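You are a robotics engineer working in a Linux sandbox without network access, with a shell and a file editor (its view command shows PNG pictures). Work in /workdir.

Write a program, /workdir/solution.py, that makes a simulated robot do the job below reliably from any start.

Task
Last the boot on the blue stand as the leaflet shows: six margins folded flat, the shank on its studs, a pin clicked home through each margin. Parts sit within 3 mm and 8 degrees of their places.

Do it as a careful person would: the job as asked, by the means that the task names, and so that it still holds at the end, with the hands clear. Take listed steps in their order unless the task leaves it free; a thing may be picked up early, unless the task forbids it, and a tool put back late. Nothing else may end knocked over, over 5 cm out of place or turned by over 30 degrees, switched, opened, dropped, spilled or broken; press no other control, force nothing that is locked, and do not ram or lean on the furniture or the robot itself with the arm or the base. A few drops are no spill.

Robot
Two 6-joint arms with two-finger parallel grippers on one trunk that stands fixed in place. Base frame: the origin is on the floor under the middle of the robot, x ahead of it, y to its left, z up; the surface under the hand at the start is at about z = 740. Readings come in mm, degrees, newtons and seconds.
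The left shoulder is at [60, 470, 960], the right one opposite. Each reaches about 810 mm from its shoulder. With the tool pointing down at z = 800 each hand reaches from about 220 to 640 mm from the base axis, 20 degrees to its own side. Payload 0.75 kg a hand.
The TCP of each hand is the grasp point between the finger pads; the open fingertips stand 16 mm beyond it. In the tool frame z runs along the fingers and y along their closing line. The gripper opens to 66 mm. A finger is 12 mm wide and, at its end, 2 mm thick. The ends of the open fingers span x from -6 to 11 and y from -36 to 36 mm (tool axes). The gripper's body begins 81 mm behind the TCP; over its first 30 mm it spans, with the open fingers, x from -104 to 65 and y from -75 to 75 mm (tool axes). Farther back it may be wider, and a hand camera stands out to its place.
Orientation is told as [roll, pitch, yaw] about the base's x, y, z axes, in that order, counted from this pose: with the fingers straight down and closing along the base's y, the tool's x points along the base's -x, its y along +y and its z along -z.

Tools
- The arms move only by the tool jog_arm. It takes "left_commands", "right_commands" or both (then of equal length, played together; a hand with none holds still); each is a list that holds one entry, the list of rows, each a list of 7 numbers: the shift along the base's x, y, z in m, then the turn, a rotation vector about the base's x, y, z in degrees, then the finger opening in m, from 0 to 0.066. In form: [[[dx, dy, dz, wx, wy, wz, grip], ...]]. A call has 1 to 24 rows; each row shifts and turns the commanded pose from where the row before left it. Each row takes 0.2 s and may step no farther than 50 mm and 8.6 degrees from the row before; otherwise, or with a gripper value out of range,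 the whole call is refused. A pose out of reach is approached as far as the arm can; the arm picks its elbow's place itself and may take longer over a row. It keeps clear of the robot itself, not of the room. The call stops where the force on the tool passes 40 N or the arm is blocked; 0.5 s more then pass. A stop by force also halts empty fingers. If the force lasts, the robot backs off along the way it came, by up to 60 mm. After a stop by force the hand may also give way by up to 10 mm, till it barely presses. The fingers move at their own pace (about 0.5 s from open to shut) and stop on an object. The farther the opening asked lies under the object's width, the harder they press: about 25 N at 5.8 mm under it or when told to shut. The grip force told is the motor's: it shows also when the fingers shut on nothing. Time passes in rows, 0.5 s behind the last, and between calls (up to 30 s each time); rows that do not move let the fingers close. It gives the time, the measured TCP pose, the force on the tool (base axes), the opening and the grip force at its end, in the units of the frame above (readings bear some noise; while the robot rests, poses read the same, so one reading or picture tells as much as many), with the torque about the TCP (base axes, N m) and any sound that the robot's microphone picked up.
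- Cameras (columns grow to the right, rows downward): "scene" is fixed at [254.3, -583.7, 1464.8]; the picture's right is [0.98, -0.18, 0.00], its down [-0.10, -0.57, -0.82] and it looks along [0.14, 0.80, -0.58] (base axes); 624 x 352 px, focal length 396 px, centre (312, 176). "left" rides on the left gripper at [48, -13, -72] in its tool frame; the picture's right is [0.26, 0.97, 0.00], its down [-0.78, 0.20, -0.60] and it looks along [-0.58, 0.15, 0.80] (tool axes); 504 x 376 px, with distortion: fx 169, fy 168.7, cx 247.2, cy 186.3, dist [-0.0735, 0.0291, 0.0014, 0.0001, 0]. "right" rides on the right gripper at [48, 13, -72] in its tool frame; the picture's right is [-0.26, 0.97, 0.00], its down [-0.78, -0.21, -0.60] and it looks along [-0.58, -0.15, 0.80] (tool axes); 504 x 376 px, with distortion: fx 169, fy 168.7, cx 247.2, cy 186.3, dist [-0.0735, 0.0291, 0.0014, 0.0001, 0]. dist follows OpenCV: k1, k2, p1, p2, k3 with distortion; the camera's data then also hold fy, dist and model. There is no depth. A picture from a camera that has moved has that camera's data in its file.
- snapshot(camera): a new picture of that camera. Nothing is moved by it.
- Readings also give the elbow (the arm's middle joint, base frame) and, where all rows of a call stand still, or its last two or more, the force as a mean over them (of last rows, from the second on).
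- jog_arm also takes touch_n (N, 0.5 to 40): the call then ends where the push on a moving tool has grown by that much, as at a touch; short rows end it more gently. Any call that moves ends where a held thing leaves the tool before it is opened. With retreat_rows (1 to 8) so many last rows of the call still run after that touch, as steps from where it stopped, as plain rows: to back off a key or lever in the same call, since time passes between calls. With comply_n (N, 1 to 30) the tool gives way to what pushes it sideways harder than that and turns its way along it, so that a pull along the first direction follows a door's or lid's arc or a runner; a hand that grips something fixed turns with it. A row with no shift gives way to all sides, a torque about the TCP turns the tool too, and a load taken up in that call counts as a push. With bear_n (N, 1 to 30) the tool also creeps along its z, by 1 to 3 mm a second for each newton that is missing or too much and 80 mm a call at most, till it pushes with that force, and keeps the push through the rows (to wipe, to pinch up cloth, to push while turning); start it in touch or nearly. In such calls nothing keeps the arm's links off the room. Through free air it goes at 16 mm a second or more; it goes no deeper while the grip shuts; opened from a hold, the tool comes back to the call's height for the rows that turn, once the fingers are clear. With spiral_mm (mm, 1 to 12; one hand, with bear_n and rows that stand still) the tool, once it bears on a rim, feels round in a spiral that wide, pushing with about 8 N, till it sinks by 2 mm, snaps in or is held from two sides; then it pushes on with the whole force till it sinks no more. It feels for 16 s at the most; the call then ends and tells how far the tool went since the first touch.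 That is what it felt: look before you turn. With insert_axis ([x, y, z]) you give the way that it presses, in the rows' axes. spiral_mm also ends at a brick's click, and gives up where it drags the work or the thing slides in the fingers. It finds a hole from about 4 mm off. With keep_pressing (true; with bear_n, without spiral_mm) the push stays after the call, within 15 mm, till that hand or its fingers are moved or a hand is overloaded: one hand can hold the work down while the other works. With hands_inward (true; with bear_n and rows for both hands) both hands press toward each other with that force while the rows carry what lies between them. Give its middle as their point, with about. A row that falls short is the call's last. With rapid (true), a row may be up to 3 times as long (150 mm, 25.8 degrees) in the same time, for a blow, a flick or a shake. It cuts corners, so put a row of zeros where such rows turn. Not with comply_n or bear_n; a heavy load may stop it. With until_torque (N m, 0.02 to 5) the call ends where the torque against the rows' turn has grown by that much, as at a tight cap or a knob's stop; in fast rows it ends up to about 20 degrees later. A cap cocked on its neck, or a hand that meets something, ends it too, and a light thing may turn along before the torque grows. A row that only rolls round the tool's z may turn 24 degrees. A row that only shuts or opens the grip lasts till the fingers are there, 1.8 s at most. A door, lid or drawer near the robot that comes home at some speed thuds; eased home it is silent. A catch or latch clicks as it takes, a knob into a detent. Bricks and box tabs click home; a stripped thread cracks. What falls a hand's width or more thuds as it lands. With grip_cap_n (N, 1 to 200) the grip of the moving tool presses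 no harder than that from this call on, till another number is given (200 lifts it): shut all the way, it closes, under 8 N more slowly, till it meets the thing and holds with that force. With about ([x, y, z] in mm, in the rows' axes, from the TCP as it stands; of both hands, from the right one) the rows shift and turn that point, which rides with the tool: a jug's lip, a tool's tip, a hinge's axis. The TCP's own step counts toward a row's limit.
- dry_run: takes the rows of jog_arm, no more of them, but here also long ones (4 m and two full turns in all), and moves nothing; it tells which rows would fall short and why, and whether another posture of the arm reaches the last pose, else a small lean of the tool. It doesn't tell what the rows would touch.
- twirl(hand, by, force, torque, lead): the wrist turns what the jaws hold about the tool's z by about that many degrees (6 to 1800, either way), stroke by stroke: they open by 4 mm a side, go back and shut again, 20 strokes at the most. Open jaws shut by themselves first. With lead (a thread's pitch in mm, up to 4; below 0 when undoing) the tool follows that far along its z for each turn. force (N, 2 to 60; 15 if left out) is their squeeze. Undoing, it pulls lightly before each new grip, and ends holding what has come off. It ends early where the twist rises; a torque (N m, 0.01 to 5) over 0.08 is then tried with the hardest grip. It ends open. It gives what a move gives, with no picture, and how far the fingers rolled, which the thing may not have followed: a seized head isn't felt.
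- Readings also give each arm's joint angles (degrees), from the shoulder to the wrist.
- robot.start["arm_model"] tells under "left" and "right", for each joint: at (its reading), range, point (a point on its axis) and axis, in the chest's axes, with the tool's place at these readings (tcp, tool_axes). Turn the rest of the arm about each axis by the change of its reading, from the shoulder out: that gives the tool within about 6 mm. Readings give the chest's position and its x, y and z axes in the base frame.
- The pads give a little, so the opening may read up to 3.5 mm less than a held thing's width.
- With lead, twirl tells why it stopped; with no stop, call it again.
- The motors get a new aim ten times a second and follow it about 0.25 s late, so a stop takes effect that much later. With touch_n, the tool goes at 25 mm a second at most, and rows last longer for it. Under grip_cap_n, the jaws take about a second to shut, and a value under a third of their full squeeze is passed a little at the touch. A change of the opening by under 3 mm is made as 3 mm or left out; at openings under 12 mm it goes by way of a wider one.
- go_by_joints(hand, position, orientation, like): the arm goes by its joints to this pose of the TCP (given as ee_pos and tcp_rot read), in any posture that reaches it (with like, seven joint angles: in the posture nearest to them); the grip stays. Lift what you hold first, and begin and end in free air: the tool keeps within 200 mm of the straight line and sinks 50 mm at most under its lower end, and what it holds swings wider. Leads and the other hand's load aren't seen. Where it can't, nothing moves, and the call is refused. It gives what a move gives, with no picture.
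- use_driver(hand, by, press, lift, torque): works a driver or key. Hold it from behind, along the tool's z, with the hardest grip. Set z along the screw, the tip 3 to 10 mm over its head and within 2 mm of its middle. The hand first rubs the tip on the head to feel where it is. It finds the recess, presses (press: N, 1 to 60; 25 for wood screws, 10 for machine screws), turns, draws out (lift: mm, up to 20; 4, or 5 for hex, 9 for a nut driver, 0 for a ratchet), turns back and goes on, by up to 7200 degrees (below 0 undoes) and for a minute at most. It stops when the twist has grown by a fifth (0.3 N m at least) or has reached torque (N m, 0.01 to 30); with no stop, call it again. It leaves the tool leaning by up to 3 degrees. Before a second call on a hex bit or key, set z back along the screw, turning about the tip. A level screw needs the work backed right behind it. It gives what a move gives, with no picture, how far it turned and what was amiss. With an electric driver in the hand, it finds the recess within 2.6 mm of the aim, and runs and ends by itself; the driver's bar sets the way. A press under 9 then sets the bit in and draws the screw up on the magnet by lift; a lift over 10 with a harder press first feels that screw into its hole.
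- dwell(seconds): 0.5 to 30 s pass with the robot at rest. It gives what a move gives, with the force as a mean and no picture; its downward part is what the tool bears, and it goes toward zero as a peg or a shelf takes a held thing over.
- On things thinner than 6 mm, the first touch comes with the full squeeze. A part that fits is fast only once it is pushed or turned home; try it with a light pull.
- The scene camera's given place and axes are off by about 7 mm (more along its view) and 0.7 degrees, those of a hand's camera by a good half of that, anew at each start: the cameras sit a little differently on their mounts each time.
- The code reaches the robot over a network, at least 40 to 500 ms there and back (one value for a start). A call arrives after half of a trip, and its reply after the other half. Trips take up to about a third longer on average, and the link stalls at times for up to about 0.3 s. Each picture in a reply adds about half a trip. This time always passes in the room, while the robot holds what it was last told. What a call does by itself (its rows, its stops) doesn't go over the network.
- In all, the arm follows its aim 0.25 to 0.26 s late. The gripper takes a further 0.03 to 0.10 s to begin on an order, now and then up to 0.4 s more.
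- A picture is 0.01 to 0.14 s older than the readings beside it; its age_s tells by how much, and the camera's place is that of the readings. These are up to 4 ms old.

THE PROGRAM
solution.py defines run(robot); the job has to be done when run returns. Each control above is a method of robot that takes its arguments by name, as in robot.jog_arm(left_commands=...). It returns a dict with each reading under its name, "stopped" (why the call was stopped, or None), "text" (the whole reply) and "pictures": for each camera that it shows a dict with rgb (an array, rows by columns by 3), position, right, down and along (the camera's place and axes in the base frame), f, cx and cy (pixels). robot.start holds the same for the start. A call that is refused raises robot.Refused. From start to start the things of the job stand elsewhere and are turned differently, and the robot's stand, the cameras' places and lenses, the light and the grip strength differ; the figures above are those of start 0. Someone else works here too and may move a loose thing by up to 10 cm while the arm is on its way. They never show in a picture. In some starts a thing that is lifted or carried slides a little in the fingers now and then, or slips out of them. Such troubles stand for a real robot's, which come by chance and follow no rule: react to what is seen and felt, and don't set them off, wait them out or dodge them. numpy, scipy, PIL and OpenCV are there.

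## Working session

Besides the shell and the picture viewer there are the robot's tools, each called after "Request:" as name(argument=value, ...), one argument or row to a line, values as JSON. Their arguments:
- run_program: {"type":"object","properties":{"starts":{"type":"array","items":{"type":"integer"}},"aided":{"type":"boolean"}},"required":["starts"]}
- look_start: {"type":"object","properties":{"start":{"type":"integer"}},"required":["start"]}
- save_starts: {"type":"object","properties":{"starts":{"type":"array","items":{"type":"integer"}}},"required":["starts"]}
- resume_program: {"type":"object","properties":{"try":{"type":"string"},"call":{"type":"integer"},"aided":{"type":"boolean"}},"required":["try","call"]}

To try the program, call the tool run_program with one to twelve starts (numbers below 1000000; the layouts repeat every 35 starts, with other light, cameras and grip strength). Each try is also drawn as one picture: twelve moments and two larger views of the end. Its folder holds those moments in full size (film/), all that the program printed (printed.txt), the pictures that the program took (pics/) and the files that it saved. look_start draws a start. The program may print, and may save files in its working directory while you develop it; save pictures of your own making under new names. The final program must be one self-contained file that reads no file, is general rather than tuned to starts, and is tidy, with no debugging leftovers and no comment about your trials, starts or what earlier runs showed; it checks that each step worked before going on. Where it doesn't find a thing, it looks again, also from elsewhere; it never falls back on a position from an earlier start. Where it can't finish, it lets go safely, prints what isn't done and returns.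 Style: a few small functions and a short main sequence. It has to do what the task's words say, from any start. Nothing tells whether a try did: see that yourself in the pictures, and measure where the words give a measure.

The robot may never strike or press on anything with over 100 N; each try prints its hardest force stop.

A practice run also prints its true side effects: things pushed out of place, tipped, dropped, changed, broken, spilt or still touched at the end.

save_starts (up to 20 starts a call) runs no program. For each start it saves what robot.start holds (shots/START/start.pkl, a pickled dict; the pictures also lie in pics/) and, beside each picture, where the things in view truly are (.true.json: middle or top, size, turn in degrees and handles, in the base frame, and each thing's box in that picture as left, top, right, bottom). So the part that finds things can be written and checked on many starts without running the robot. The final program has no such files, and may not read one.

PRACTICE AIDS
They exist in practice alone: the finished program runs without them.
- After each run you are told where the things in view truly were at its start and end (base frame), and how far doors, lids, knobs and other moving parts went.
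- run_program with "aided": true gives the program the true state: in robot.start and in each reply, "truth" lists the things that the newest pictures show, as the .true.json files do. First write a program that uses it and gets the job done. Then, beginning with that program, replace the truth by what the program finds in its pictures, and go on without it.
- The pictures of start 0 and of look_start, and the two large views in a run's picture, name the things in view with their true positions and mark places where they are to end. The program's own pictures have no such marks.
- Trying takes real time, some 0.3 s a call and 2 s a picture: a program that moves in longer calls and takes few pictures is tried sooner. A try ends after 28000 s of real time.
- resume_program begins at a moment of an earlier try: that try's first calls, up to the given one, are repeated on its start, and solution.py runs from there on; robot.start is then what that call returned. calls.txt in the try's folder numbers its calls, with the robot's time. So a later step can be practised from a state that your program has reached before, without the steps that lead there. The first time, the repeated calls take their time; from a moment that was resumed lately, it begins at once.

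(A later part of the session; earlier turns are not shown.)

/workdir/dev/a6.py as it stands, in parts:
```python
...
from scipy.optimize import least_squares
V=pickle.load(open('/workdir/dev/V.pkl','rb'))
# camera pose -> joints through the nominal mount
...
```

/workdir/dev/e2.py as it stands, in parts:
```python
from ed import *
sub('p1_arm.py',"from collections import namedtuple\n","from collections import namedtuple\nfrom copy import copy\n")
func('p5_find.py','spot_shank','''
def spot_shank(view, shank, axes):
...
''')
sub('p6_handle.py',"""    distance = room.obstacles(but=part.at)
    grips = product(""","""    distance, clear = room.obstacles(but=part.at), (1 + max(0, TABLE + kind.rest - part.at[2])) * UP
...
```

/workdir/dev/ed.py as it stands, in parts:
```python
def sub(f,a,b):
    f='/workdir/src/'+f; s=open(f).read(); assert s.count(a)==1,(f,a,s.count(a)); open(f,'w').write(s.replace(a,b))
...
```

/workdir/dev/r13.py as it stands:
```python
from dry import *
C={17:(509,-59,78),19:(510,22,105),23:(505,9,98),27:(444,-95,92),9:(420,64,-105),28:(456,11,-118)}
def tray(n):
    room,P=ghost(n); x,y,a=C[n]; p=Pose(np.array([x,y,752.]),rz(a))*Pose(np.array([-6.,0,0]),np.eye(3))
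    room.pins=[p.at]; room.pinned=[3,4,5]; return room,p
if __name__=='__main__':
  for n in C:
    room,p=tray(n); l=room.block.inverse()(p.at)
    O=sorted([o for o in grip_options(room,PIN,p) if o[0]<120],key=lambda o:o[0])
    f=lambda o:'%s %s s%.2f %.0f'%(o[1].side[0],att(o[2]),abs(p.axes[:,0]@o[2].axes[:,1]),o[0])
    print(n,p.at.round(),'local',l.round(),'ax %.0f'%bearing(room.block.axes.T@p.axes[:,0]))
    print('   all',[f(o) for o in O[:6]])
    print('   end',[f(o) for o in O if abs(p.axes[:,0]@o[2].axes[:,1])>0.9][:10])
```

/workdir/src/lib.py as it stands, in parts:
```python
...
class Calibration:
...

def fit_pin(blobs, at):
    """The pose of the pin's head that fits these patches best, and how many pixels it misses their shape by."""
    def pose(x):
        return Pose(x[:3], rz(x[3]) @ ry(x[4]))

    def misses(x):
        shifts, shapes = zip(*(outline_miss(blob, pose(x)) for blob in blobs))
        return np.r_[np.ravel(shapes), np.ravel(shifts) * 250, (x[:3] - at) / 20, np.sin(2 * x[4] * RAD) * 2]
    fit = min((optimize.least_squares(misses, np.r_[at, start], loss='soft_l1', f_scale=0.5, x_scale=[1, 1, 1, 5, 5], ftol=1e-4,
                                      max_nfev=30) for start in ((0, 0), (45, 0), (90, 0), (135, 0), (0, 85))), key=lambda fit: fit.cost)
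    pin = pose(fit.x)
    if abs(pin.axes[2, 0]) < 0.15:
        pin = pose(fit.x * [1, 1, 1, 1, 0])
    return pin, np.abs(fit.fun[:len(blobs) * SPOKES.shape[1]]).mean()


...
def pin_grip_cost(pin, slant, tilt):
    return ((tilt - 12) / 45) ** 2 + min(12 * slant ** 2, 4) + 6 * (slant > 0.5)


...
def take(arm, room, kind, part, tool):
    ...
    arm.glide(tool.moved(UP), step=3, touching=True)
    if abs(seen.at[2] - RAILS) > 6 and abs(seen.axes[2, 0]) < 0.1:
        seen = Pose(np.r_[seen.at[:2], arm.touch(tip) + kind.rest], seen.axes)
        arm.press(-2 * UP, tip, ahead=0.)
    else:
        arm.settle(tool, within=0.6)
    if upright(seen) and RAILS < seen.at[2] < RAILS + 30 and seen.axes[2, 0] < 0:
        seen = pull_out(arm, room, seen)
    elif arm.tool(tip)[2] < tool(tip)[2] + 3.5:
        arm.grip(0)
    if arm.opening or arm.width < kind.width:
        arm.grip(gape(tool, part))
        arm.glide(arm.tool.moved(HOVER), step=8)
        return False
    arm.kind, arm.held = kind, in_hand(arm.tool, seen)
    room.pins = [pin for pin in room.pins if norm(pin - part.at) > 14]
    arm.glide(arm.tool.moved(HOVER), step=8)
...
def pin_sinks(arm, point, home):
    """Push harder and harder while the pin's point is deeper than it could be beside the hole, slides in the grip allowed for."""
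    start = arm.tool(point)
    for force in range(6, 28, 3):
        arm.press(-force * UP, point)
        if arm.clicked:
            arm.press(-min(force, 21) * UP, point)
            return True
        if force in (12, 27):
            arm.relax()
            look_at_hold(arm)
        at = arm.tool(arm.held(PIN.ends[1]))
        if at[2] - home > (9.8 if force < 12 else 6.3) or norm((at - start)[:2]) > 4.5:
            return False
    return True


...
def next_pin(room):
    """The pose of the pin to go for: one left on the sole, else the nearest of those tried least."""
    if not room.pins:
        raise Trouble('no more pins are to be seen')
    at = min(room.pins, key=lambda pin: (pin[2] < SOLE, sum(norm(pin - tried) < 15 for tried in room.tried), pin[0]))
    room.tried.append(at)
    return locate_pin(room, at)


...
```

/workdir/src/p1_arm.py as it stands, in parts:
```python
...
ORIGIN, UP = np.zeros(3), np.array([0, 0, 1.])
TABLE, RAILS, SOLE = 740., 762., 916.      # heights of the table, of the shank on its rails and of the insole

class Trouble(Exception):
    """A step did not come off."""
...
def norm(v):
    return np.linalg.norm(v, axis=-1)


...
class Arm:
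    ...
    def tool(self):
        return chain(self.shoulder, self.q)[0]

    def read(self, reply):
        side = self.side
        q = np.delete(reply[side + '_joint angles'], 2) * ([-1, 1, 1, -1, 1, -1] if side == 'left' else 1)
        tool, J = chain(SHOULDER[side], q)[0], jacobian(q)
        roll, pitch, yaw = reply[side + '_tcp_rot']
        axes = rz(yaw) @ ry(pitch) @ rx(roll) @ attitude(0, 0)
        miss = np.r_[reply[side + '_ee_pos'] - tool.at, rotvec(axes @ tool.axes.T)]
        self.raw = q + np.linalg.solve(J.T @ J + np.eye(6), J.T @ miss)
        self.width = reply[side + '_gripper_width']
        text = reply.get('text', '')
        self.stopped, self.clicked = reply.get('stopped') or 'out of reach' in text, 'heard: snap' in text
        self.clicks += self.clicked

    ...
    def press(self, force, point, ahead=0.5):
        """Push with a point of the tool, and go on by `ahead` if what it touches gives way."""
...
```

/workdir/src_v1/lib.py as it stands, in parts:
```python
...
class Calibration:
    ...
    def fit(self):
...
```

View /workdir/v/a.png

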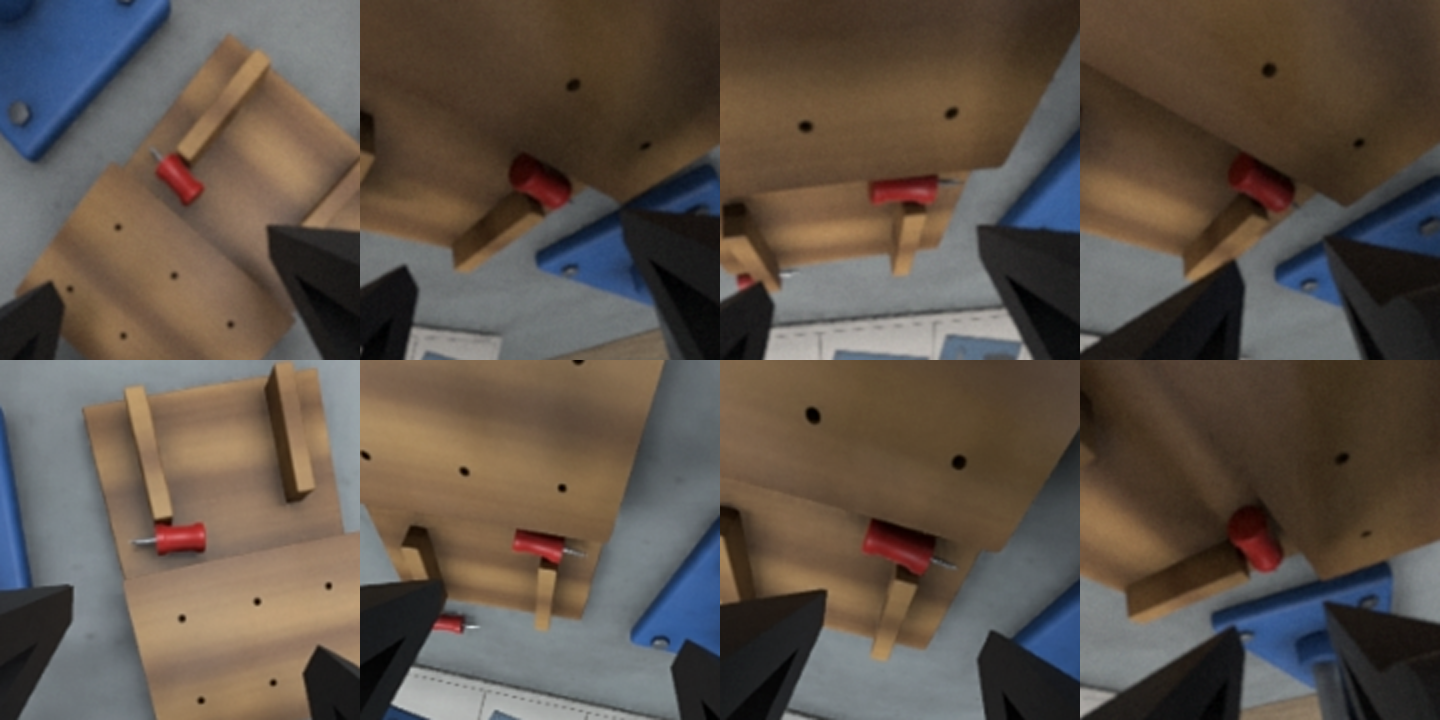

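```bash
cd /workdir && cat > /tmp/e3.py <<'EOF'
import sys; sys.path.insert(0,'/workdir/dev')
from ed import *
sub('p1_arm.py',"TABLE, RAILS, SOLE = 740., 762., 916.      # heights of the table, of the shank on its rails and of the insole",
"# Heights: of the table, of a pin in the block's tray, of the shank on its rails and of the insole.\nTABLE, TRAY, RAILS, SOLE = 740., 752., 762., 916.")
sub('p5_find.py',"def fit_pin(blobs, at):",'''def in_tray(pin):
    """Whether a pin lies in the block's tray, whose wall hides its lower side and leaves the fingers little room."""
    return -1 < pin.at[2] - TRAY < 6 and abs(pin.axes[2, 0]) < 0.3


def fit_pin(blobs, at):''')
sub('p5_find.py',"""    if abs(pin.axes[2, 0]) < 0.15:
        pin = pose(fit.x * [1, 1, 1, 1, 0])""","""    if in_tray(pin):
        pin = pose(np.r_[fit.x[:2], TRAY, fit.x[3], 0])
    elif abs(pin.axes[2, 0]) < 0.15:
        pin = pose(np.r_[fit.x[:4], 0])""")
sub('p6_handle.py',"    return ((tilt - 12) / 45) ** 2 + min(12 * slant ** 2, 4) + 6 * (slant > 0.5)",
"    return (((tilt - 12) / 45) ** 2 + min(12 * slant ** 2, 4) + 6 * (slant > 0.5)\n            + in_tray(pin) * (max(0, abs(tilt) - 25) / 3) ** 2)")
sub('p6_handle.py',"elif arm.tool(tip)[2] < tool(tip)[2] + 3.5:","elif arm.tool(tip)[2] < max(tool(tip)[2], TABLE) + 3.5:")
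sub('p7_job.py','''    """The pose of the pin to go for: one left on the sole, else the nearest of those tried least."""
    if not room.pins:
        raise Trouble('no more pins are to be seen')
    at = min(room.pins, key=lambda pin: (pin[2] < SOLE, sum(norm(pin - tried) < 15 for tried in room.tried), pin[0]))
''','''    """The pose of the pin to go for. One left on the sole comes first; those on the block, which may shift, come last."""
    def rank(pin):
        return pin[2] < SOLE, sum(norm(pin - tried) < 15 for tried in room.tried), pin[2] > TRAY - 1, pin[0]
    if not room.pins:
        raise Trouble('no more pins are to be seen')
    at = min(room.pins, key=rank)
''')
sub('p7_job.py','''    start = arm.tool(point)
    for force in range(6, 28, 3):
        arm.press(-force * UP, point)
        if arm.clicked:''','''    start, clicks = arm.tool(point), arm.clicks
    for force in range(6, 28, 3):
        arm.press(-force * UP, point)
        if arm.clicks > clicks:''')
sub('p1_arm.py','''        self.stopped, self.clicked = reply.get('stopped') or 'out of reach' in text, 'heard: snap' in text
        self.clicks += self.clicked''','''        self.stopped = reply.get('stopped') or 'out of reach' in text
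        self.clicks += 'heard: snap' in text''')
EOF
python /tmp/e3.py && ./mk.sh src/t2.py && grep -n 'clicked' src/lib.py src/t2.py; cd dev && python r13.py | grep -v '  end'; grep -h 'pin_sinks True' ../runs/033*/printed.txt | grep '27:' 
```

```text
src/lib.py:984:HOME = 13.                               # the height of a pin head's middle over the insole once it has clicked
src/lib.py:1391:    Gives whether it has clicked, and how far it went down."""
src/lib.py:1441:    """Fetch a pin and push it into the next hole. True if it has clicked."""
src/lib.py:1454:    clicked, sunk = press_on(room, home + 14 * UP, 31)
src/lib.py:1455:    if not (clicked or 2.5 < sunk < 8):
src/lib.py:1456:        raise Trouble('the pin has not clicked')
src/lib.py:1475:            print('the pin in hole %d has clicked, but the last look does not show it' % (hole + 1))
17 [508. -65. 752.] local [ 45. -35. -10.] ax 168
   all ['r h-2 t25 s0.98 20', 'r h178 t-25 s0.98 20', 'r h178 t-15 s0.98 24', 'r h-2 t15 s0.98 25', 'r h-2 t35 s0.98 30', 'r h178 t-35 s0.98 31']
19 [512.  16. 752.] local [-25. -33. -10.] ax -172
   all ['l h-175 t-25 s0.98 28', 'l h5 t25 s0.98 31', 'l h5 t35 s0.98 34', 'l h-175 t-35 s0.98 35', 'r h25 t25 s0.98 35', 'r h-155 t-25 s0.98 36']
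23 [506.   3. 752.] local [-23. -37. -10.] ax -172
   all ['l h-2 t25 s0.98 29', 'l h178 t-25 s0.98 30', 'l h-2 t35 s0.98 42', 'l h178 t-35 s0.98 49', 'r h-2 t35 s0.98 49', 'r h178 t-35 s0.98 55']
27 [ 444. -101.  752.] local [ 30. -37. -10.] ax 178
   all ['r h12 t5 s0.98 18', 'r h-168 t-5 s0.98 18', 'r h12 t15 s0.98 18', 'r h-8 t5 s0.98 19', 'r h172 t5 s0.98 20', 'r h-168 t-15 s0.98 20']
9 [422.  70. 752.] local [-37. -34. -10.] ax -15
   all ['l h-5 t5 s0.98 26', 'l h175 t-5 s0.98 26', 'l h175 t5 s0.98 27', 'l h-5 t-5 s0.98 27', 'l h175 t15 s0.98 30', 'l h-5 t-15 s0.98 31']
28 [459.  16. 752.] local [-36. -34. -10.] ax -28
   all ['r h17 t25 s0.71 24', 'r h-163 t-25 s0.71 26', 'l h17 t25 s0.71 28', 'l h-163 t-25 s0.71 30', 'r h-163 t-15 s0.71 30', 'l h-163 t-15 s0.71 31']
[670 1245s] pin_sinks True h-90 t53 from [0.3 0.5] to [-0.2  1. ] 6:5.1 9:3.3 12:2.6 15:-1.0 18:-1.0 21:-1.1 24:-1.3 27:-1.4
[577 1101s] pin_sinks True h-90 t55 from [0.5 0.6] to [ 0.3 -0.6] 6:7.2 9:4.9 12:4.3 15:4.0 18:3.7 21:3.1 24:3.0 27:2.9
[862 1604s] pin_sinks True h-89 t55 from [-0.5 -0.3] to [0.5 2.7] 6:8.0 9:4.0 12:2.4 15:-1.2 18:-1.7 21:-2.9 24:-5.5 27:-5.7
```

Request:
run_program(
  starts=[157,159,163,132,114,133,106,117],
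  aided=true,
)

```text
start 157: the program ran to its end; ended at 1877 s after 1017 calls; force stops 0; side effects: lasting block tipped; picture: runs/034_start157/film.png
truly, at the start (base frame, mm): steel shank middle [543.0, -20.0, 762.0], turned -90.0 degrees; red lasting pin middle [356.0, 180.0, 746.0], turned -88.0 degrees; red lasting pin middle [583.0, 60.0, 746.0], turned -174.0 degrees; red lasting pin middle [496.0, -178.0, 746.0], turned -78.0 degrees; red lasting pin middle [467.0, -123.0, 746.0], turned 179.0 degrees; near ball margin middle [474.0, 171.0, 926.0], turned to 77.9 degrees (shut 0.0, open 80.0); near waist margin middle [480.0, 224.0, 926.0], turned to 75.9 degrees (shut 0.0, open 80.0); near heel margin middle [484.0, 277.0, 926.0], turned to 77.1 degrees (shut 0.0, open 80.0); far ball margin middle [550.0, 171.0, 926.0], turned to 76.6 degrees (shut 0.0, open 80.0); far waist margin middle [546.0, 224.0, 926.0], turned to 74.1 degrees (shut 0.0, open 80.0); far heel margin middle [542.0, 277.0, 926.0], turned to 74.5 degrees (shut 0.0, open 80.0); pin block middle [498.0, -20.0, 750.0], turned -90.0 degrees; orange heel lift middle [510.0, -270.0, 744.0], turned -88.0 degrees; brown heel lift middle [419.0, -360.0, 744.0], turned -100.0 degrees; black top piece middle [598.0, -270.0, 744.0], turned -98.0 degrees
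truly, at the end (base frame, mm): steel shank middle [513.0, 244.0, 919.0], turned 91.0 degrees; red lasting pin middle [540.0, 172.0, 923.0], turned 90.0 degrees; red lasting pin middle [579.0, 17.0, 746.0], turned -177.0 degrees; near heel margin middle [491.0, 277.0, 917.0], turned to -0.0 degrees (shut 0.0, open 80.0); press bar middle [388.0, -545.0, 746.0], turned -90.0 degrees; brown heel lift middle [419.0, -360.0, 744.0], turned -100.0 degrees; far heel margin middle [535.0, 277.0, 917.0], turned to -0.0 degrees (shut 0.0, open 80.0); near waist margin middle [487.0, 223.0, 918.0], turned to 0.0 degrees (shut 0.0, open 80.0); far waist margin middle [539.0, 223.0, 917.0], turned to -0.0 degrees (shut 0.0, open 80.0); orange flannel middle [454.0, 610.0, 759.0], its own corners [[368.0, 605.0, 741.0], [462.0, 541.0, 742.0], [558.0, 608.0, 742.0], [391.0, 697.0, 745.0]], 30% lying open; near ball margin middle [482.0, 171.0, 917.0], turned to -0.0 degrees (shut 0.0, open 80.0); pin block middle [309.0, 201.0, 750.0], turned -21.0 degrees; far ball margin middle [543.0, 171.0, 917.0], turned to -0.0 degrees (shut 0.0, open 80.0); orange heel lift middle [420.0, -730.0, 744.0], turned -83.0 degrees; orange heel lift middle [510.0, -270.0, 744.0], turned -88.0 degrees; cream heel lift middle [600.0, -360.0, 744.0], turned -100.0 degrees
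truly, parts that move: near ball margin turns from 0 (shut) to 80 (open) degrees: 77.9 at the start, -0 to 77.9 on the way, -0 at the end; near waist margin turns from 0 (shut) to 80 (open) degrees: 75.9 at the start, -0 to 75.9 on the way, 0 at the end; near heel margin turns from 0 (shut) to 80 (open) degrees: 77.1 at the start, -0 to 77.1 on the way, -0 at the end; far ball margin turns from 0 (shut) to 80 (open) degrees: 76.6 at the start, -0 to 76.6 on the way, -0 at the end; far waist margin turns from 0 (shut) to 80 (open) degrees: 74.1 at the start, -0 to 74.1 on the way, -0 at the end; far heel margin turns from 0 (shut) to 80 (open) degrees: 74.5 at the start, -0 to 74.5 on the way, -0 at the end
46.0] y-177.0 t90
[974 1786s]   TROUBLE in cheapest no hand gets a grip on the pin
set_pin, attempt 7: no hand gets a grip on the pin
[1006 1848s] survey v223 shank [539.1 -16.8 762. ] y-93 e0 pins [[577.0, 12.0, 747.0]]
[1012 1866s] locate_pin v225 [577.6  13.1 746.4] y94 e0 shaft [0.02, 0.06, 0.23, 0.0] TRUE [579.0, 17.0, 746.0] y-177.0 t90
[1012 1866s]   TROUBLE in cheapest no hand gets a grip on the pin
set_pin, attempt 8: no hand gets a grip on the pin
Stopped, as no hand gets a grip on the pin. Not done: 2 pins.
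[1017 1877s] NOT DONE
[1017 1877s] END real 1178 s, cpu 59 s, 226 pictures

start 159: the program ran to its end; ended at 1421 s after 823 calls; force stops 0; side effects: none; picture: runs/034_start159/film.png
truly, at the start (base frame, mm): steel shank middle [547.0, -5.0, 762.0], turned -83.0 degrees; red lasting pin middle [384.0, -32.0, 746.0], turned 30.0 degrees; red lasting pin middle [455.0, -128.0, 746.0], turned -17.0 degrees; red lasting pin middle [644.0, 73.0, 746.0], turned 100.0 degrees; red lasting pin middle [364.0, 5.0, 746.0], turned -5.0 degrees; red lasting pin middle [510.0, 22.0, 752.0], turned 15.0 degrees; red lasting pin middle [350.0, 205.0, 746.0], turned -112.0 degrees; near ball margin middle [474.0, 171.0, 926.0], turned to 77.9 degrees (shut 0.0, open 80.0); near waist margin middle [480.0, 224.0, 926.0], turned to 75.9 degrees (shut 0.0, open 80.0); near heel margin middle [484.0, 277.0, 926.0], turned to 77.1 degrees (shut 0.0, open 80.0); far waist margin middle [546.0, 224.0, 926.0], turned to 74.1 degrees (shut 0.0, open 80.0); far ball margin middle [550.0, 171.0, 926.0], turned to 76.6 degrees (shut 0.0, open 80.0); far heel margin middle [542.0, 277.0, 926.0], turned to 74.5 degrees (shut 0.0, open 80.0); pin block middle [502.0, -10.0, 750.0], turned -83.0 degrees; orange heel lift middle [510.0, -270.0, 744.0], turned -88.0 degrees
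truly, at the end (base frame, mm): steel shank middle [514.0, 243.0, 919.0], turned 90.0 degrees; red lasting pin middle [533.0, 277.0, 923.0], turned 89.0 degrees; red lasting pin middle [484.0, 171.0, 923.0], turned -10.0 degrees; red lasting pin middle [489.0, 225.0, 923.0], turned -106.0 degrees; red lasting pin middle [537.0, 224.0, 923.0], turned 107.0 degrees; red lasting pin middle [493.0, 277.0, 923.0], turned 85.0 degrees; red lasting pin middle [541.0, 171.0, 923.0], turned 95.0 degrees; near heel margin middle [491.0, 277.0, 917.0], turned to -0.0 degrees (shut 0.0, open 80.0); press bar middle [388.0, -545.0, 746.0], turned -90.0 degrees; far heel margin middle [535.0, 277.0, 917.0], turned to -0.0 degrees (shut 0.0, open 80.0); near waist margin middle [487.0, 223.0, 917.0], turned to -0.0 degrees (shut 0.0, open 80.0); brown heel lift middle [419.0, -360.0, 744.0], turned -100.0 degrees; far waist margin middle [539.0, 223.0, 917.0], turned to -0.0 degrees (shut 0.0, open 80.0); near ball margin middle [482.0, 171.0, 917.0], turned to -0.0 degrees (shut 0.0, open 80.0); far ball margin middle [543.0, 171.0, 918.0], turned to 0.0 degrees (shut 0.0, open 80.0); orange heel lift middle [420.0, -730.0, 744.0], turned -83.0 degrees
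truly, parts that move: near ball margin turns from 0 (shut) to 80 (open) degrees: 77.9 at the start, -0 to 77.9 on the way, -0 at the end; near waist margin turns from 0 (shut) to 80 (open) degrees: 75.9 at the start, -0 to 75.9 on the way, -0 at the end; near heel margin turns from 0 (shut) to 80 (open) degrees: 77.1 at the start, -0 to 77.1 on the way, -0 at the end; far waist margin turns from 0 (shut) to 80 (open) degrees: 74.1 at the start, -0 to 74.1 on the way, -0 at the end; far ball margin turns from 0 (shut) to 80 (open) degrees: 76.6 at the start, -0 to 76.6 on the way, 0 at the end; far heel margin turns from 0 (shut) to 80 (open) degrees: 74.5 at the start, -0 to 74.5 on the way, -0 at the end
0] y85.0 t2
[795 1384s]   depth 8.0
[795 1384s] pin_sinks False h-89 t56 from [-1.1 -0.1] to [-1.3 -0. ] 6:8.1 9:8.0 12:8.0
[806 1394s] spot_pin v118 by [-1.5 -0.3  0. ] at [488.5 278.4 926. ] TRUE [493.0, 276.0, 926.0] y84.0 t3
[807 1395s] TEXT ['heard: snap']
[808 1396s]   depth -1.0
[808 1396s] pin_sinks True h-90 t55 from [ 1.1 -0.5] to [0.2 0.3] 6:8.0 9:3.8 12:1.5 15:-2.4 15:-2.5
[817 1410s] final [[20.9, 52.5, 11.8], [24.4, -0.7, 12.0], [-23.8, 0.2, 12.3], [-20.1, 52.6, 13.1], [-28.9, -53.9, 12.0], [27.8, -53.4, 12.0]]
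[823 1421s] DONE
[823 1421s] END real 916 s, cpu 54 s, 122 pictures

start 163: the program ran to its end; ended at 1406 s after 704 calls; force stops 0; side effects: none; picture: runs/034_start163/film.png
truly, at the start (base frame, mm): steel shank middle [543.0, -20.0, 762.0], turned -90.0 degrees; red lasting pin middle [387.0, 13.0, 746.0], turned 1.0 degrees; red lasting pin middle [521.0, -109.0, 746.0], turned 15.0 degrees; red lasting pin middle [392.0, 125.0, 746.0], turned 16.0 degrees; red lasting pin middle [344.0, -113.0, 746.0], turned 21.0 degrees; red lasting pin middle [505.0, 8.0, 752.0], turned -174.0 degrees; red lasting pin middle [411.0, -110.0, 746.0], turned -161.0 degrees; near ball margin middle [474.0, 171.0, 926.0], turned to 77.9 degrees (shut 0.0, open 80.0); near waist margin middle [480.0, 224.0, 926.0], turned to 75.9 degrees (shut 0.0, open 80.0); near heel margin middle [484.0, 277.0, 926.0], turned to 77.1 degrees (shut 0.0, open 80.0); far ball margin middle [550.0, 171.0, 926.0], turned to 76.6 degrees (shut 0.0, open 80.0); far waist margin middle [546.0, 224.0, 926.0], turned to 74.1 degrees (shut 0.0, open 80.0); far heel margin middle [542.0, 277.0, 926.0], turned to 74.5 degrees (shut 0.0, open 80.0); pin block middle [498.0, -20.0, 750.0], turned -90.0 degrees; orange heel lift middle [510.0, -270.0, 744.0], turned -88.0 degrees; brown heel lift middle [419.0, -360.0, 744.0], turned -100.0 degrees
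truly, at the end (base frame, mm): steel shank middle [514.0, 244.0, 919.0], turned 90.0 degrees; red lasting pin middle [533.0, 277.0, 923.0], turned 82.0 degrees; red lasting pin middle [489.0, 224.0, 923.0], turned 67.0 degrees; red lasting pin middle [537.0, 224.0, 923.0], turned 91.0 degrees; red lasting pin middle [540.0, 172.0, 923.0], turned 141.0 degrees; red lasting pin middle [493.0, 277.0, 923.0], turned 78.0 degrees; red lasting pin middle [484.0, 171.0, 923.0], turned 89.0 degrees; near heel margin middle [491.0, 277.0, 917.0], turned to -0.0 degrees (shut 0.0, open 80.0); far heel margin middle [535.0, 277.0, 917.0], turned to -0.0 degrees (shut 0.0, open 80.0); near waist margin middle [487.0, 223.0, 917.0], turned to -0.0 degrees (shut 0.0, open 80.0); press bar middle [388.0, -545.0, 746.0], turned -90.0 degrees; far waist margin middle [539.0, 223.0, 917.0], turned to -0.0 degrees (shut 0.0, open 80.0); near ball margin middle [482.0, 171.0, 917.0], turned to -0.0 degrees (shut 0.0, open 80.0); brown heel lift middle [419.0, -360.0, 744.0], turned -100.0 degrees; far ball margin middle [543.0, 171.0, 917.0], turned to -0.0 degrees (shut 0.0, open 80.0)
truly, parts that move: near ball margin turns from 0 (shut) to 80 (open) degrees: 77.9 at the start, -0 to 77.9 on the way, -0 at the end; near waist margin turns from 0 (shut) to 80 (open) degrees: 75.9 at the start, -0 to 75.9 on the way, -0 at the end; near heel margin turns from 0 (shut) to 80 (open) degrees: 77.1 at the start, -0 to 77.1 on the way, -0 at the end; far ball margin turns from 0 (shut) to 80 (open) degrees: 76.6 at the start, -0 to 76.6 on the way, -0 at the end; far waist margin turns from 0 (shut) to 80 (open) degrees: 74.1 at the start, -0 to 74.1 on the way, -0 at the end; far heel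 margin turns from 0 (shut) to 80 (open) degrees: 74.5 at the start, -0 to 74.5 on the way, -0 at the end
, 746.0] y-76.0 t90
[680 1366s] spot_pin v115 by [ 0.5  0.2 -0. ] at [494.1 278.5 955.5] TRUE [495.0, 276.0, 956.0] y78.0 t2
[688 1376s] spot_pin v116 by [ 0.3 -0.3 -0. ] at [492.2 278.7 926.1] TRUE [493.0, 276.0, 927.0] y78.0 t1
[689 1378s] TEXT ['heard: snap']
[690 1379s]   depth -1.4
[690 1379s] pin_sinks True h-90 t54 from [0.4 0.7] to [0.  0.9] 6:7.1 9:3.8 12:3.2 15:-0.9 15:-1.1
[699 1396s] final [[-23.9, -0.4, 12.4], [-20.1, 52.3, 12.8], [20.4, 52.7, 12.8], [23.2, -0.0, 13.8], [-29.8, -52.8, 13.0], [27.1, -52.7, 13.1]]
[704 1406s] DONE
[704 1406s] END real 868 s, cpu 44 s, 120 pictures

start 132: the program ran to its end; ended at 1255 s after 666 calls; force stops 0; side effects: none; picture: runs/034_start132/film.png
truly, at the start (base frame, mm): steel shank middle [479.0, -68.0, 762.0], turned -86.0 degrees; red lasting pin middle [359.0, 42.0, 746.0], turned -134.0 degrees; red lasting pin middle [580.0, -87.0, 746.0], turned 163.0 degrees; red lasting pin middle [495.0, -179.0, 746.0], turned 18.0 degrees; red lasting pin middle [443.0, -95.0, 752.0], turned 1.0 degrees; red lasting pin middle [383.0, 147.0, 746.0], turned -63.0 degrees; red lasting pin middle [318.0, 0.0, 746.0], turned 138.0 degrees; near ball margin middle [424.0, 121.0, 926.0], turned to 77.9 degrees (shut 0.0, open 80.0); near waist margin middle [430.0, 174.0, 926.0], turned to 75.9 degrees (shut 0.0, open 80.0); near heel margin middle [434.0, 227.0, 926.0], turned to 77.1 degrees (shut 0.0, open 80.0); far ball margin middle [500.0, 121.0, 926.0], turned to 76.6 degrees (shut 0.0, open 80.0); far waist margin middle [496.0, 174.0, 926.0], turned to 74.1 degrees (shut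 0.0, open 80.0); far heel margin middle [492.0, 227.0, 926.0], turned to 74.5 degrees (shut 0.0, open 80.0); pin block middle [434.0, -72.0, 750.0], turned -86.0 degrees; orange heel lift middle [460.0, -320.0, 744.0], turned -88.0 degrees; brown heel lift middle [369.0, -410.0, 744.0], turned -100.0 degrees
truly, at the end (base frame, mm): steel shank middle [463.0, 193.0, 919.0], turned 90.0 degrees; red lasting pin middle [490.0, 121.0, 923.0], turned 99.0 degrees; red lasting pin middle [434.0, 121.0, 923.0], turned 73.0 degrees; red lasting pin middle [483.0, 227.0, 923.0], turned 77.0 degrees; red lasting pin middle [439.0, 174.0, 923.0], turned -33.0 degrees; red lasting pin middle [487.0, 174.0, 923.0], turned 92.0 degrees; red lasting pin middle [443.0, 227.0, 923.0], turned -108.0 degrees; near heel margin middle [441.0, 227.0, 917.0], turned to -0.0 degrees (shut 0.0, open 80.0); orange flannel middle [404.0, 559.0, 759.0], its own corners [[318.0, 555.0, 741.0], [412.0, 491.0, 742.0], [508.0, 558.0, 742.0], [342.0, 647.0, 745.0]], 30% lying open; far heel margin middle [485.0, 227.0, 918.0], turned to 0.0 degrees (shut 0.0, open 80.0); near waist margin middle [437.0, 173.0, 917.0], turned to -0.0 degrees (shut 0.0, open 80.0); brown heel lift middle [369.0, -410.0, 744.0], turned -100.0 degrees; press bar middle [338.0, -595.0, 746.0], turned -90.0 degrees; far waist margin middle [489.0, 173.0, 917.0], turned to -0.0 degrees (shut 0.0, open 80.0); near ball margin middle [432.0, 121.0, 917.0], turned to -0.0 degrees (shut 0.0, open 80.0); orange heel lift middle [460.0, -320.0, 744.0], turned -88.0 degrees
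truly, parts that move: near ball margin turns from 0 (shut) to 80 (open) degrees: 77.9 at the start, -0 to 77.9 on the way, -0 at the end; near waist margin turns from 0 (shut) to 80 (open) degrees: 75.9 at the start, -0 to 75.9 on the way, -0 at the end; near heel margin turns from 0 (shut) to 80 (open) degrees: 77.1 at the start, -0 to 77.1 on the way, -0 at the end; far ball margin turns from 0 (shut) to 80 (open) degrees: 76.6 at the start, -0 to 76.6 on the way, -0 at the end; far waist margin turns from 0 (shut) to 80 (open) degrees: 74.1 at the start, -0 to 74.1 on the way, -0 at the end; far heel margin turns from 0 (shut) to 80 (open) degrees: 74.5 at the start, -0 to 74.5 on the way, 0 at the end
0] y150.0 t90
[638 1215s] spot_pin v108 by [-0.3  0.5 -0. ] at [440.1 227.1 952.9] TRUE [444.0, 226.0, 953.0] y-109.0 t2
[649 1226s] spot_pin v109 by [0.2 0.  0. ] at [438.3 227.9 927.2] TRUE [443.0, 227.0, 928.0] y-108.0 t1
[651 1229s] TEXT ['heard: snap']
[652 1230s]   depth -1.1
[652 1230s] pin_sinks True h-89 t55 from [0. 0.] to [0.1 0.2] 6:7.9 9:5.4 12:4.2 15:3.6 18:-0.5 18:-0.8
[661 1245s] final [[-23.4, -0.9, 12.9], [24.5, -0.7, 12.4], [21.2, 52.1, 12.1], [-29.3, -55.1, 11.4], [27.5, -53.4, 12.2], [-19.9, 52.5, 13.5]]
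[666 1255s] DONE
[666 1255s] END real 788 s, cpu 43 s, 113 pictures

start 114: the program ran to its end; ended at 1157 s after 646 calls; force stops 0; side effects: none; picture: runs/034_start114/film.png
truly, at the start (base frame, mm): steel shank middle [456.0, 33.0, 762.0], turned -90.0 degrees; red lasting pin middle [312.0, 140.0, 746.0], turned 80.0 degrees; red lasting pin middle [265.0, -36.0, 746.0], turned 165.0 degrees; red lasting pin middle [420.0, 64.0, 752.0], turned 162.0 degrees; red lasting pin middle [525.0, -29.0, 746.0], turned -36.0 degrees; red lasting pin middle [270.0, 52.0, 746.0], turned -163.0 degrees; red lasting pin middle [333.0, 264.0, 746.0], turned 89.0 degrees; near ball margin middle [374.0, 221.0, 926.0], turned to 77.9 degrees (shut 0.0, open 80.0); near waist margin middle [380.0, 274.0, 926.0], turned to 75.9 degrees (shut 0.0, open 80.0); near heel margin middle [384.0, 327.0, 926.0], turned to 77.1 degrees (shut 0.0, open 80.0); far ball margin middle [450.0, 221.0, 926.0], turned to 76.6 degrees (shut 0.0, open 80.0); far waist margin middle [446.0, 274.0, 926.0], turned to 74.1 degrees (shut 0.0, open 80.0); far heel margin middle [442.0, 327.0, 926.0], turned to 74.5 degrees (shut 0.0, open 80.0); pin block middle [411.0, 34.0, 750.0], turned -90.0 degrees; orange heel lift middle [410.0, -220.0, 744.0], turned -88.0 degrees; brown heel lift middle [319.0, -310.0, 744.0], turned -100.0 degrees
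truly, at the end (base frame, mm): steel shank middle [413.0, 294.0, 919.0], turned -90.0 degrees; red lasting pin middle [433.0, 327.0, 923.0], turned 90.0 degrees; red lasting pin middle [440.0, 221.0, 923.0], turned 96.0 degrees; red lasting pin middle [393.0, 327.0, 923.0], turned 53.0 degrees; red lasting pin middle [389.0, 274.0, 923.0], turned 1.0 degrees; red lasting pin middle [437.0, 274.0, 923.0], turned 91.0 degrees; red lasting pin middle [384.0, 221.0, 923.0], turned 97.0 degrees; near heel margin middle [391.0, 327.0, 917.0], turned to -0.0 degrees (shut 0.0, open 80.0); far heel margin middle [435.0, 327.0, 917.0], turned to -0.0 degrees (shut 0.0, open 80.0); near waist margin middle [387.0, 273.0, 917.0], turned to -0.0 degrees (shut 0.0, open 80.0); far waist margin middle [439.0, 273.0, 917.0], turned to -0.0 degrees (shut 0.0, open 80.0); near ball margin middle [382.0, 221.0, 917.0], turned to -0.0 degrees (shut 0.0, open 80.0); press bar middle [288.0, -495.0, 746.0], turned -90.0 degrees; far ball margin middle [443.0, 221.0, 917.0], turned to -0.0 degrees (shut 0.0, open 80.0); brown heel lift middle [319.0, -310.0, 744.0], turned -100.0 degrees; orange flannel middle [354.0, 660.0, 759.0], its own corners [[268.0, 655.0, 741.0], [362.0, 591.0, 742.0], [458.0, 658.0, 742.0], [291.0, 747.0, 745.0]], 30% lying open
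truly, parts that move: near ball margin turns from 0 (shut) to 80 (open) degrees: 77.9 at the start, -0 to 77.9 on the way, -0 at the end; near waist margin turns from 0 (shut) to 80 (open) degrees: 75.9 at the start, -0 to 75.9 on the way, -0 at the end; near heel margin turns from 0 (shut) to 80 (open) degrees: 77.1 at the start, -0 to 77.1 on the way, -0 at the end; far ball margin turns from 0 (shut) to 80 (open) degrees: 76.6 at the start, -0 to 76.6 on the way, -0 at the end; far waist margin turns from 0 (shut) to 80 (open) degrees: 74.1 at the start, -0 to 74.1 on the way, -0 at the end; far heel margin turns from 0 (shut) to 80 (open) degrees: 74.5 at the start, -0 to 74.5 on the way, -0 at the end
6.0 t90
[615 1113s] spot_pin v99 by [-1.   0.3  0. ] at [388.5 329.6 955.7] TRUE [394.0, 328.0, 955.0] y53.0 t1
[627 1125s] spot_pin v100 by [ 0.5 -0.5 -0. ] at [386.4 328.6 927.5] TRUE [393.0, 327.0, 928.0] y53.0 t0
[630 1129s] TEXT ['heard: snap']
[631 1130s]   depth -1.1
[631 1130s] pin_sinks True h-89 t54 from [0.1 0.6] to [0.1 1.1] 6:7.8 9:5.6 12:4.8 15:3.9 18:3.1 21:0.2 21:-0.6
[640 1146s] final [[21.0, 52.9, 11.6], [-20.3, 53.3, 12.7], [24.3, -0.6, 12.0], [-24.3, -0.4, 12.2], [-29.0, -53.9, 12.2], [27.3, -53.5, 12.5]]
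[646 1157s] DONE
[646 1157s] END real 741 s, cpu 47 s, 104 pictures

start 133: the program ran to its end; ended at 3166 s after 1880 calls; force stops 28, the hardest at 49 N; side effects: none; picture: runs/034_start133/film.png
truly, at the start (base frame, mm): steel shank middle [493.0, -20.0, 762.0], turned -90.0 degrees; red lasting pin middle [641.0, 188.0, 746.0], turned 139.0 degrees; red lasting pin middle [579.0, -53.0, 746.0], turned 180.0 degrees; red lasting pin middle [293.0, -52.0, 746.0], turned -97.0 degrees; red lasting pin middle [555.0, 67.0, 746.0], turned -35.0 degrees; red lasting pin middle [458.0, 11.0, 752.0], turned -27.0 degrees; red lasting pin middle [309.0, 31.0, 746.0], turned 5.0 degrees; near ball margin middle [424.0, 171.0, 926.0], turned to 77.9 degrees (shut 0.0, open 80.0); near waist margin middle [430.0, 224.0, 926.0], turned to 75.9 degrees (shut 0.0, open 80.0); near heel margin middle [434.0, 277.0, 926.0], turned to 77.1 degrees (shut 0.0, open 80.0); far ball margin middle [500.0, 171.0, 926.0], turned to 76.6 degrees (shut 0.0, open 80.0); far waist margin middle [496.0, 224.0, 926.0], turned to 74.1 degrees (shut 0.0, open 80.0); far heel margin middle [492.0, 277.0, 926.0], turned to 74.5 degrees (shut 0.0, open 80.0); pin block middle [448.0, -20.0, 750.0], turned -90.0 degrees; orange heel lift middle [460.0, -270.0, 744.0], turned -88.0 degrees; brown heel lift middle [369.0, -360.0, 744.0], turned -100.0 degrees
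truly, at the end (base frame, mm): steel shank middle [464.0, 244.0, 919.0], turned 90.0 degrees; red lasting pin middle [439.0, 224.0, 923.0], turned -84.0 degrees; red lasting pin middle [434.0, 171.0, 923.0], turned 76.0 degrees; red lasting pin middle [490.0, 171.0, 923.0], turned 78.0 degrees; red lasting pin middle [483.0, 277.0, 923.0], turned 53.0 degrees; red lasting pin middle [400.0, -77.0, 752.0], turned 102.0 degrees; red lasting pin middle [487.0, 224.0, 923.0], turned 99.0 degrees; near heel margin middle [441.0, 277.0, 917.0], turned to -0.0 degrees (shut 0.0, open 80.0); press bar middle [338.0, -545.0, 746.0], turned -90.0 degrees; far heel margin middle [485.0, 277.0, 917.0], turned to -0.0 degrees (shut 0.0, open 80.0); brown heel lift middle [369.0, -360.0, 744.0], turned -100.0 degrees; near waist margin middle [437.0, 223.0, 917.0], turned to -0.0 degrees (shut 0.0, open 80.0); far waist margin middle [489.0, 223.0, 917.0], turned to -0.0 degrees (shut 0.0, open 80.0); near ball margin middle [432.0, 171.0, 917.0], turned to -0.0 degrees (shut 0.0, open 80.0); orange flannel middle [404.0, 609.0, 759.0], its own corners [[319.0, 605.0, 741.0], [412.0, 541.0, 742.0], [508.0, 608.0, 742.0], [342.0, 697.0, 745.0]], 30% lying open; far ball margin middle [493.0, 171.0, 917.0], turned to -0.0 degrees (shut 0.0, open 80.0)
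truly, parts that move: near ball margin turns from 0 (shut) to 80 (open) degrees: 77.9 at the start, -0 to 77.9 on the way, -0 at the end; near waist margin turns from 0 (shut) to 80 (open) degrees: 75.9 at the start, -0 to 75.9 on the way, -0 at the end; near heel margin turns from 0 (shut) to 80 (open) degrees: 77.1 at the start, -0 to 77.1 on the way, -0 at the end; far ball margin turns from 0 (shut) to 80 (open) degrees: 76.6 at the start, -0 to 76.6 on the way, -0 at the end; far waist margin turns from 0 (shut) to 80 (open) degrees: 74.1 at the start, -0 to 74.1 on the way, -0 at the end; far heel margin turns from 0 (shut) to 80 (open) degrees: 74.5 at the start, -0 to 74.5 on the way, -0 at the end
ssed its limit at 41 N (the readings are from after the stop); the commanded pose is now the measured one']
[1866 3135s]   touch right [761.3]
[1868 3137s] take NOT HELD right h-143 t-25
[1874 3153s] locate_pin v327 [399.4 -78.1 752. ] y13 e0 shaft [0.37, 0.99, 0.0, 0.0] TRUE [400.0, -77.0, 752.0] y102.0 t90
[1874 3153s]   TROUBLE in set_pin the left hand gets no good grip on the pin
set_pin, attempt 8: the left hand gets no good grip on the pin
Stopped, as the left hand gets no good grip on the pin. Not done: 1 pins.
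[1880 3166s] NOT DONE
[1880 3166s] END real 1995 s, cpu 93 s, 328 pictures

start 106: the program ran to its end; ended at 989 s after 576 calls; force stops 0; side effects: none; picture: runs/034_start106/film.png
truly, at the start (base frame, mm): steel shank middle [400.0, 52.0, 762.0], turned -68.0 degrees; red lasting pin middle [528.0, -72.0, 746.0], turned 35.0 degrees; red lasting pin middle [402.0, -85.0, 746.0], turned 10.0 degrees; red lasting pin middle [443.0, 55.0, 746.0], turned 11.0 degrees; red lasting pin middle [561.0, 85.0, 746.0], turned 72.0 degrees; red lasting pin middle [325.0, 103.0, 746.0], turned 66.0 degrees; red lasting pin middle [529.0, 36.0, 746.0], turned -57.0 degrees; near ball margin middle [424.0, 221.0, 926.0], turned to 77.9 degrees (shut 0.0, open 80.0); near waist margin middle [430.0, 274.0, 926.0], turned to 75.9 degrees (shut 0.0, open 80.0); far ball margin middle [500.0, 221.0, 926.0], turned to 76.6 degrees (shut 0.0, open 80.0); near heel margin middle [434.0, 327.0, 926.0], turned to 77.1 degrees (shut 0.0, open 80.0); far waist margin middle [496.0, 274.0, 926.0], turned to 74.1 degrees (shut 0.0, open 80.0); far heel margin middle [492.0, 327.0, 926.0], turned to 74.5 degrees (shut 0.0, open 80.0); pin block middle [359.0, 34.0, 750.0], turned -68.0 degrees; orange heel lift middle [460.0, -220.0, 744.0], turned -88.0 degrees; brown heel lift middle [369.0, -310.0, 744.0], turned -100.0 degrees
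truly, at the end (base frame, mm): steel shank middle [463.0, 293.0, 919.0], turned 89.0 degrees; red lasting pin middle [434.0, 221.0, 924.0], turned 144.0 degrees; red lasting pin middle [487.0, 274.0, 923.0], turned 102.0 degrees; red lasting pin middle [483.0, 327.0, 923.0], turned 137.0 degrees; red lasting pin middle [443.0, 326.0, 923.0], turned 79.0 degrees; red lasting pin middle [490.0, 221.0, 923.0], turned 82.0 degrees; red lasting pin middle [439.0, 275.0, 923.0], turned 80.0 degrees; near heel margin middle [441.0, 327.0, 917.0], turned to -0.0 degrees (shut 0.0, open 80.0); far heel margin middle [486.0, 327.0, 917.0], turned to -0.0 degrees (shut 0.0, open 80.0); near waist margin middle [437.0, 273.0, 917.0], turned to -0.0 degrees (shut 0.0, open 80.0); far waist margin middle [489.0, 273.0, 917.0], turned to -0.0 degrees (shut 0.0, open 80.0); near ball margin middle [432.0, 221.0, 917.0], turned to -0.0 degrees (shut 0.0, open 80.0); press bar middle [338.0, -495.0, 746.0], turned -90.0 degrees; far ball margin middle [493.0, 221.0, 917.0], turned to -0.0 degrees (shut 0.0, open 80.0); orange flannel middle [405.0, 659.0, 759.0], its own corners [[319.0, 655.0, 741.0], [412.0, 591.0, 742.0], [508.0, 658.0, 742.0], [342.0, 747.0, 745.0]], 30% lying open; brown heel lift middle [369.0, -310.0, 744.0], turned -100.0 degrees
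truly, parts that move: near ball margin turns from 0 (shut) to 80 (open) degrees: 77.9 at the start, -0 to 77.9 on the way, -0 at the end; near waist margin turns from 0 (shut) to 80 (open) degrees: 75.9 at the start, -0 to 75.9 on the way, -0 at the end; far ball margin turns from 0 (shut) to 80 (open) degrees: 76.6 at the start, -0 to 76.6 on the way, -0 at the end; near heel margin turns from 0 (shut) to 80 (open) degrees: 77.1 at the start, -0 to 77.1 on the way, -0 at the end; far waist margin turns from 0 (shut) to 80 (open) degrees: 74.1 at the start, -0 to 74.1 on the way, -0 at the end; far heel margin turns from 0 (shut) to 80 (open) degrees: 74.5 at the start, -0 to 74.5 on the way, -0 at the end
, 149.0, 746.0] y-33.0 t90
[551 953s] spot_pin v83 by [-0.5 -0.3 -0. ] at [440.5 324.8 955.5] TRUE [443.0, 324.0, 956.0] y81.0 t1
[559 961s] spot_pin v84 by [ 0.2 -0.2 -0. ] at [440.3 326.9 927.1] TRUE [443.0, 326.0, 927.0] y79.0 t3
[561 964s] TEXT ['heard: snap']
[562 965s]   depth -0.6
[562 965s] pin_sinks True h-90 t55 from [-0.1 -0.2] to [0.3 0.3] 6:7.4 9:4.9 12:4.3 15:3.4 18:-0.3 18:-0.4
[571 980s] final [[-20.3, 52.4, 13.7], [-23.7, -0.8, 7.8], [25.8, -1.7, 7.6], [21.7, 53.8, 9.0], [-28.6, -56.7, 7.9], [29.0, -56.1, 7.5]]
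[576 989s] DONE
[576 989s] END real 636 s, cpu 38 s, 88 pictures

start 117: the program ran to its end; ended at 1250 s after 705 calls; force stops 1, the hardest at 54 N; side effects: none; picture: runs/034_start117/film.png
truly, at the start (base frame, mm): steel shank middle [443.0, -20.0, 762.0], turned -90.0 degrees; red lasting pin middle [289.0, 163.0, 746.0], turned 158.0 degrees; red lasting pin middle [514.0, -17.0, 746.0], turned 94.0 degrees; red lasting pin middle [301.0, -75.0, 746.0], turned -44.0 degrees; red lasting pin middle [288.0, 69.0, 746.0], turned 20.0 degrees; red lasting pin middle [418.0, 38.0, 747.0], turned 110.0 degrees; red lasting pin middle [318.0, -177.0, 746.0], turned -125.0 degrees; near ball margin middle [374.0, 171.0, 926.0], turned to 77.9 degrees (shut 0.0, open 80.0); near waist margin middle [380.0, 224.0, 926.0], turned to 75.9 degrees (shut 0.0, open 80.0); near heel margin middle [384.0, 277.0, 926.0], turned to 77.1 degrees (shut 0.0, open 80.0); far ball margin middle [450.0, 171.0, 926.0], turned to 76.6 degrees (shut 0.0, open 80.0); far waist margin middle [446.0, 224.0, 926.0], turned to 74.1 degrees (shut 0.0, open 80.0); far heel margin middle [442.0, 277.0, 926.0], turned to 74.5 degrees (shut 0.0, open 80.0); pin block middle [398.0, -20.0, 750.0], turned -90.0 degrees; orange heel lift middle [410.0, -270.0, 744.0], turned -88.0 degrees; lasting leaflet middle [664.0, 129.0, 873.0], turned -86.0 degrees
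truly, at the end (base frame, mm): steel shank middle [414.0, 243.0, 919.0], turned 90.0 degrees; red lasting pin middle [437.0, 224.0, 923.0], turned 101.0 degrees; red lasting pin middle [393.0, 276.0, 923.0], turned 144.0 degrees; red lasting pin middle [384.0, 171.0, 923.0], turned 102.0 degrees; red lasting pin middle [441.0, 171.0, 923.0], turned 96.0 degrees; red lasting pin middle [389.0, 224.0, 923.0], turned 84.0 degrees; red lasting pin middle [433.0, 277.0, 923.0], turned 79.0 degrees; near heel margin middle [391.0, 277.0, 917.0], turned to -0.0 degrees (shut 0.0, open 80.0); far heel margin middle [435.0, 277.0, 917.0], turned to -0.0 degrees (shut 0.0, open 80.0); near waist margin middle [387.0, 223.0, 917.0], turned to -0.0 degrees (shut 0.0, open 80.0); far waist margin middle [439.0, 223.0, 917.0], turned to -0.0 degrees (shut 0.0, open 80.0); orange flannel middle [354.0, 609.0, 759.0], its own corners [[269.0, 605.0, 741.0], [362.0, 541.0, 742.0], [458.0, 608.0, 742.0], [292.0, 697.0, 745.0]], 30% lying open; near ball margin middle [382.0, 171.0, 917.0], turned to -0.0 degrees (shut 0.0, open 80.0); press bar middle [288.0, -545.0, 746.0], turned -90.0 degrees; far ball margin middle [443.0, 171.0, 917.0], turned to -0.0 degrees (shut 0.0, open 80.0); brown heel lift middle [319.0, -360.0, 744.0], turned -100.0 degrees
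truly, parts that move: near ball margin turns from 0 (shut) to 80 (open) degrees: 77.9 at the start, -0 to 77.9 on the way, -0 at the end; near waist margin turns from 0 (shut) to 80 (open) degrees: 75.9 at the start, -0 to 75.9 on the way, -0 at the end; near heel margin turns from 0 (shut) to 80 (open) degrees: 77.1 at the start, -0 to 77.1 on the way, -0 at the end; far ball margin turns from 0 (shut) to 80 (open) degrees: 76.6 at the start, -0 to 76.6 on the way, -0 at the end; far waist margin turns from 0 (shut) to 80 (open) degrees: 74.1 at the start, -0 to 74.1 on the way, -0 at the end; far heel margin turns from 0 (shut) to 80 (open) degrees: 74.5 at the start, -0 to 74.5 on the way, -0 at the end
1212s] spot_pin v108 by [ 3.7  0.3 -0. ] at [392.4 276.  952.5] TRUE [393.0, 275.0, 953.0] y145.0 t1
[686 1220s] spot_pin v109 by [ 0.5 -0.5 -0. ] at [391.7 276.5 927.4] TRUE [393.0, 276.0, 928.0] y145.0 t4
[690 1225s] TEXT ['heard: snap']
[691 1226s]   depth -0.7
[691 1226s] pin_sinks True h-90 t55 from [ 0.2 -0.8] to [0.3 0. ] 6:7.7 9:5.7 12:4.8 15:4.3 18:3.6 21:3.2 24:-0.1 21:-0.2
[700 1241s] final [[23.9, -0.8, 12.2], [-23.7, -0.1, 12.2], [-20.6, 52.4, 13.6], [21.1, 52.8, 11.9], [28.3, -54.5, 11.5], [-29.1, -54.6, 11.3]]
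[705 1250s] DONE
[705 1250s] END real 788 s, cpu 47 s, 113 pictures
```

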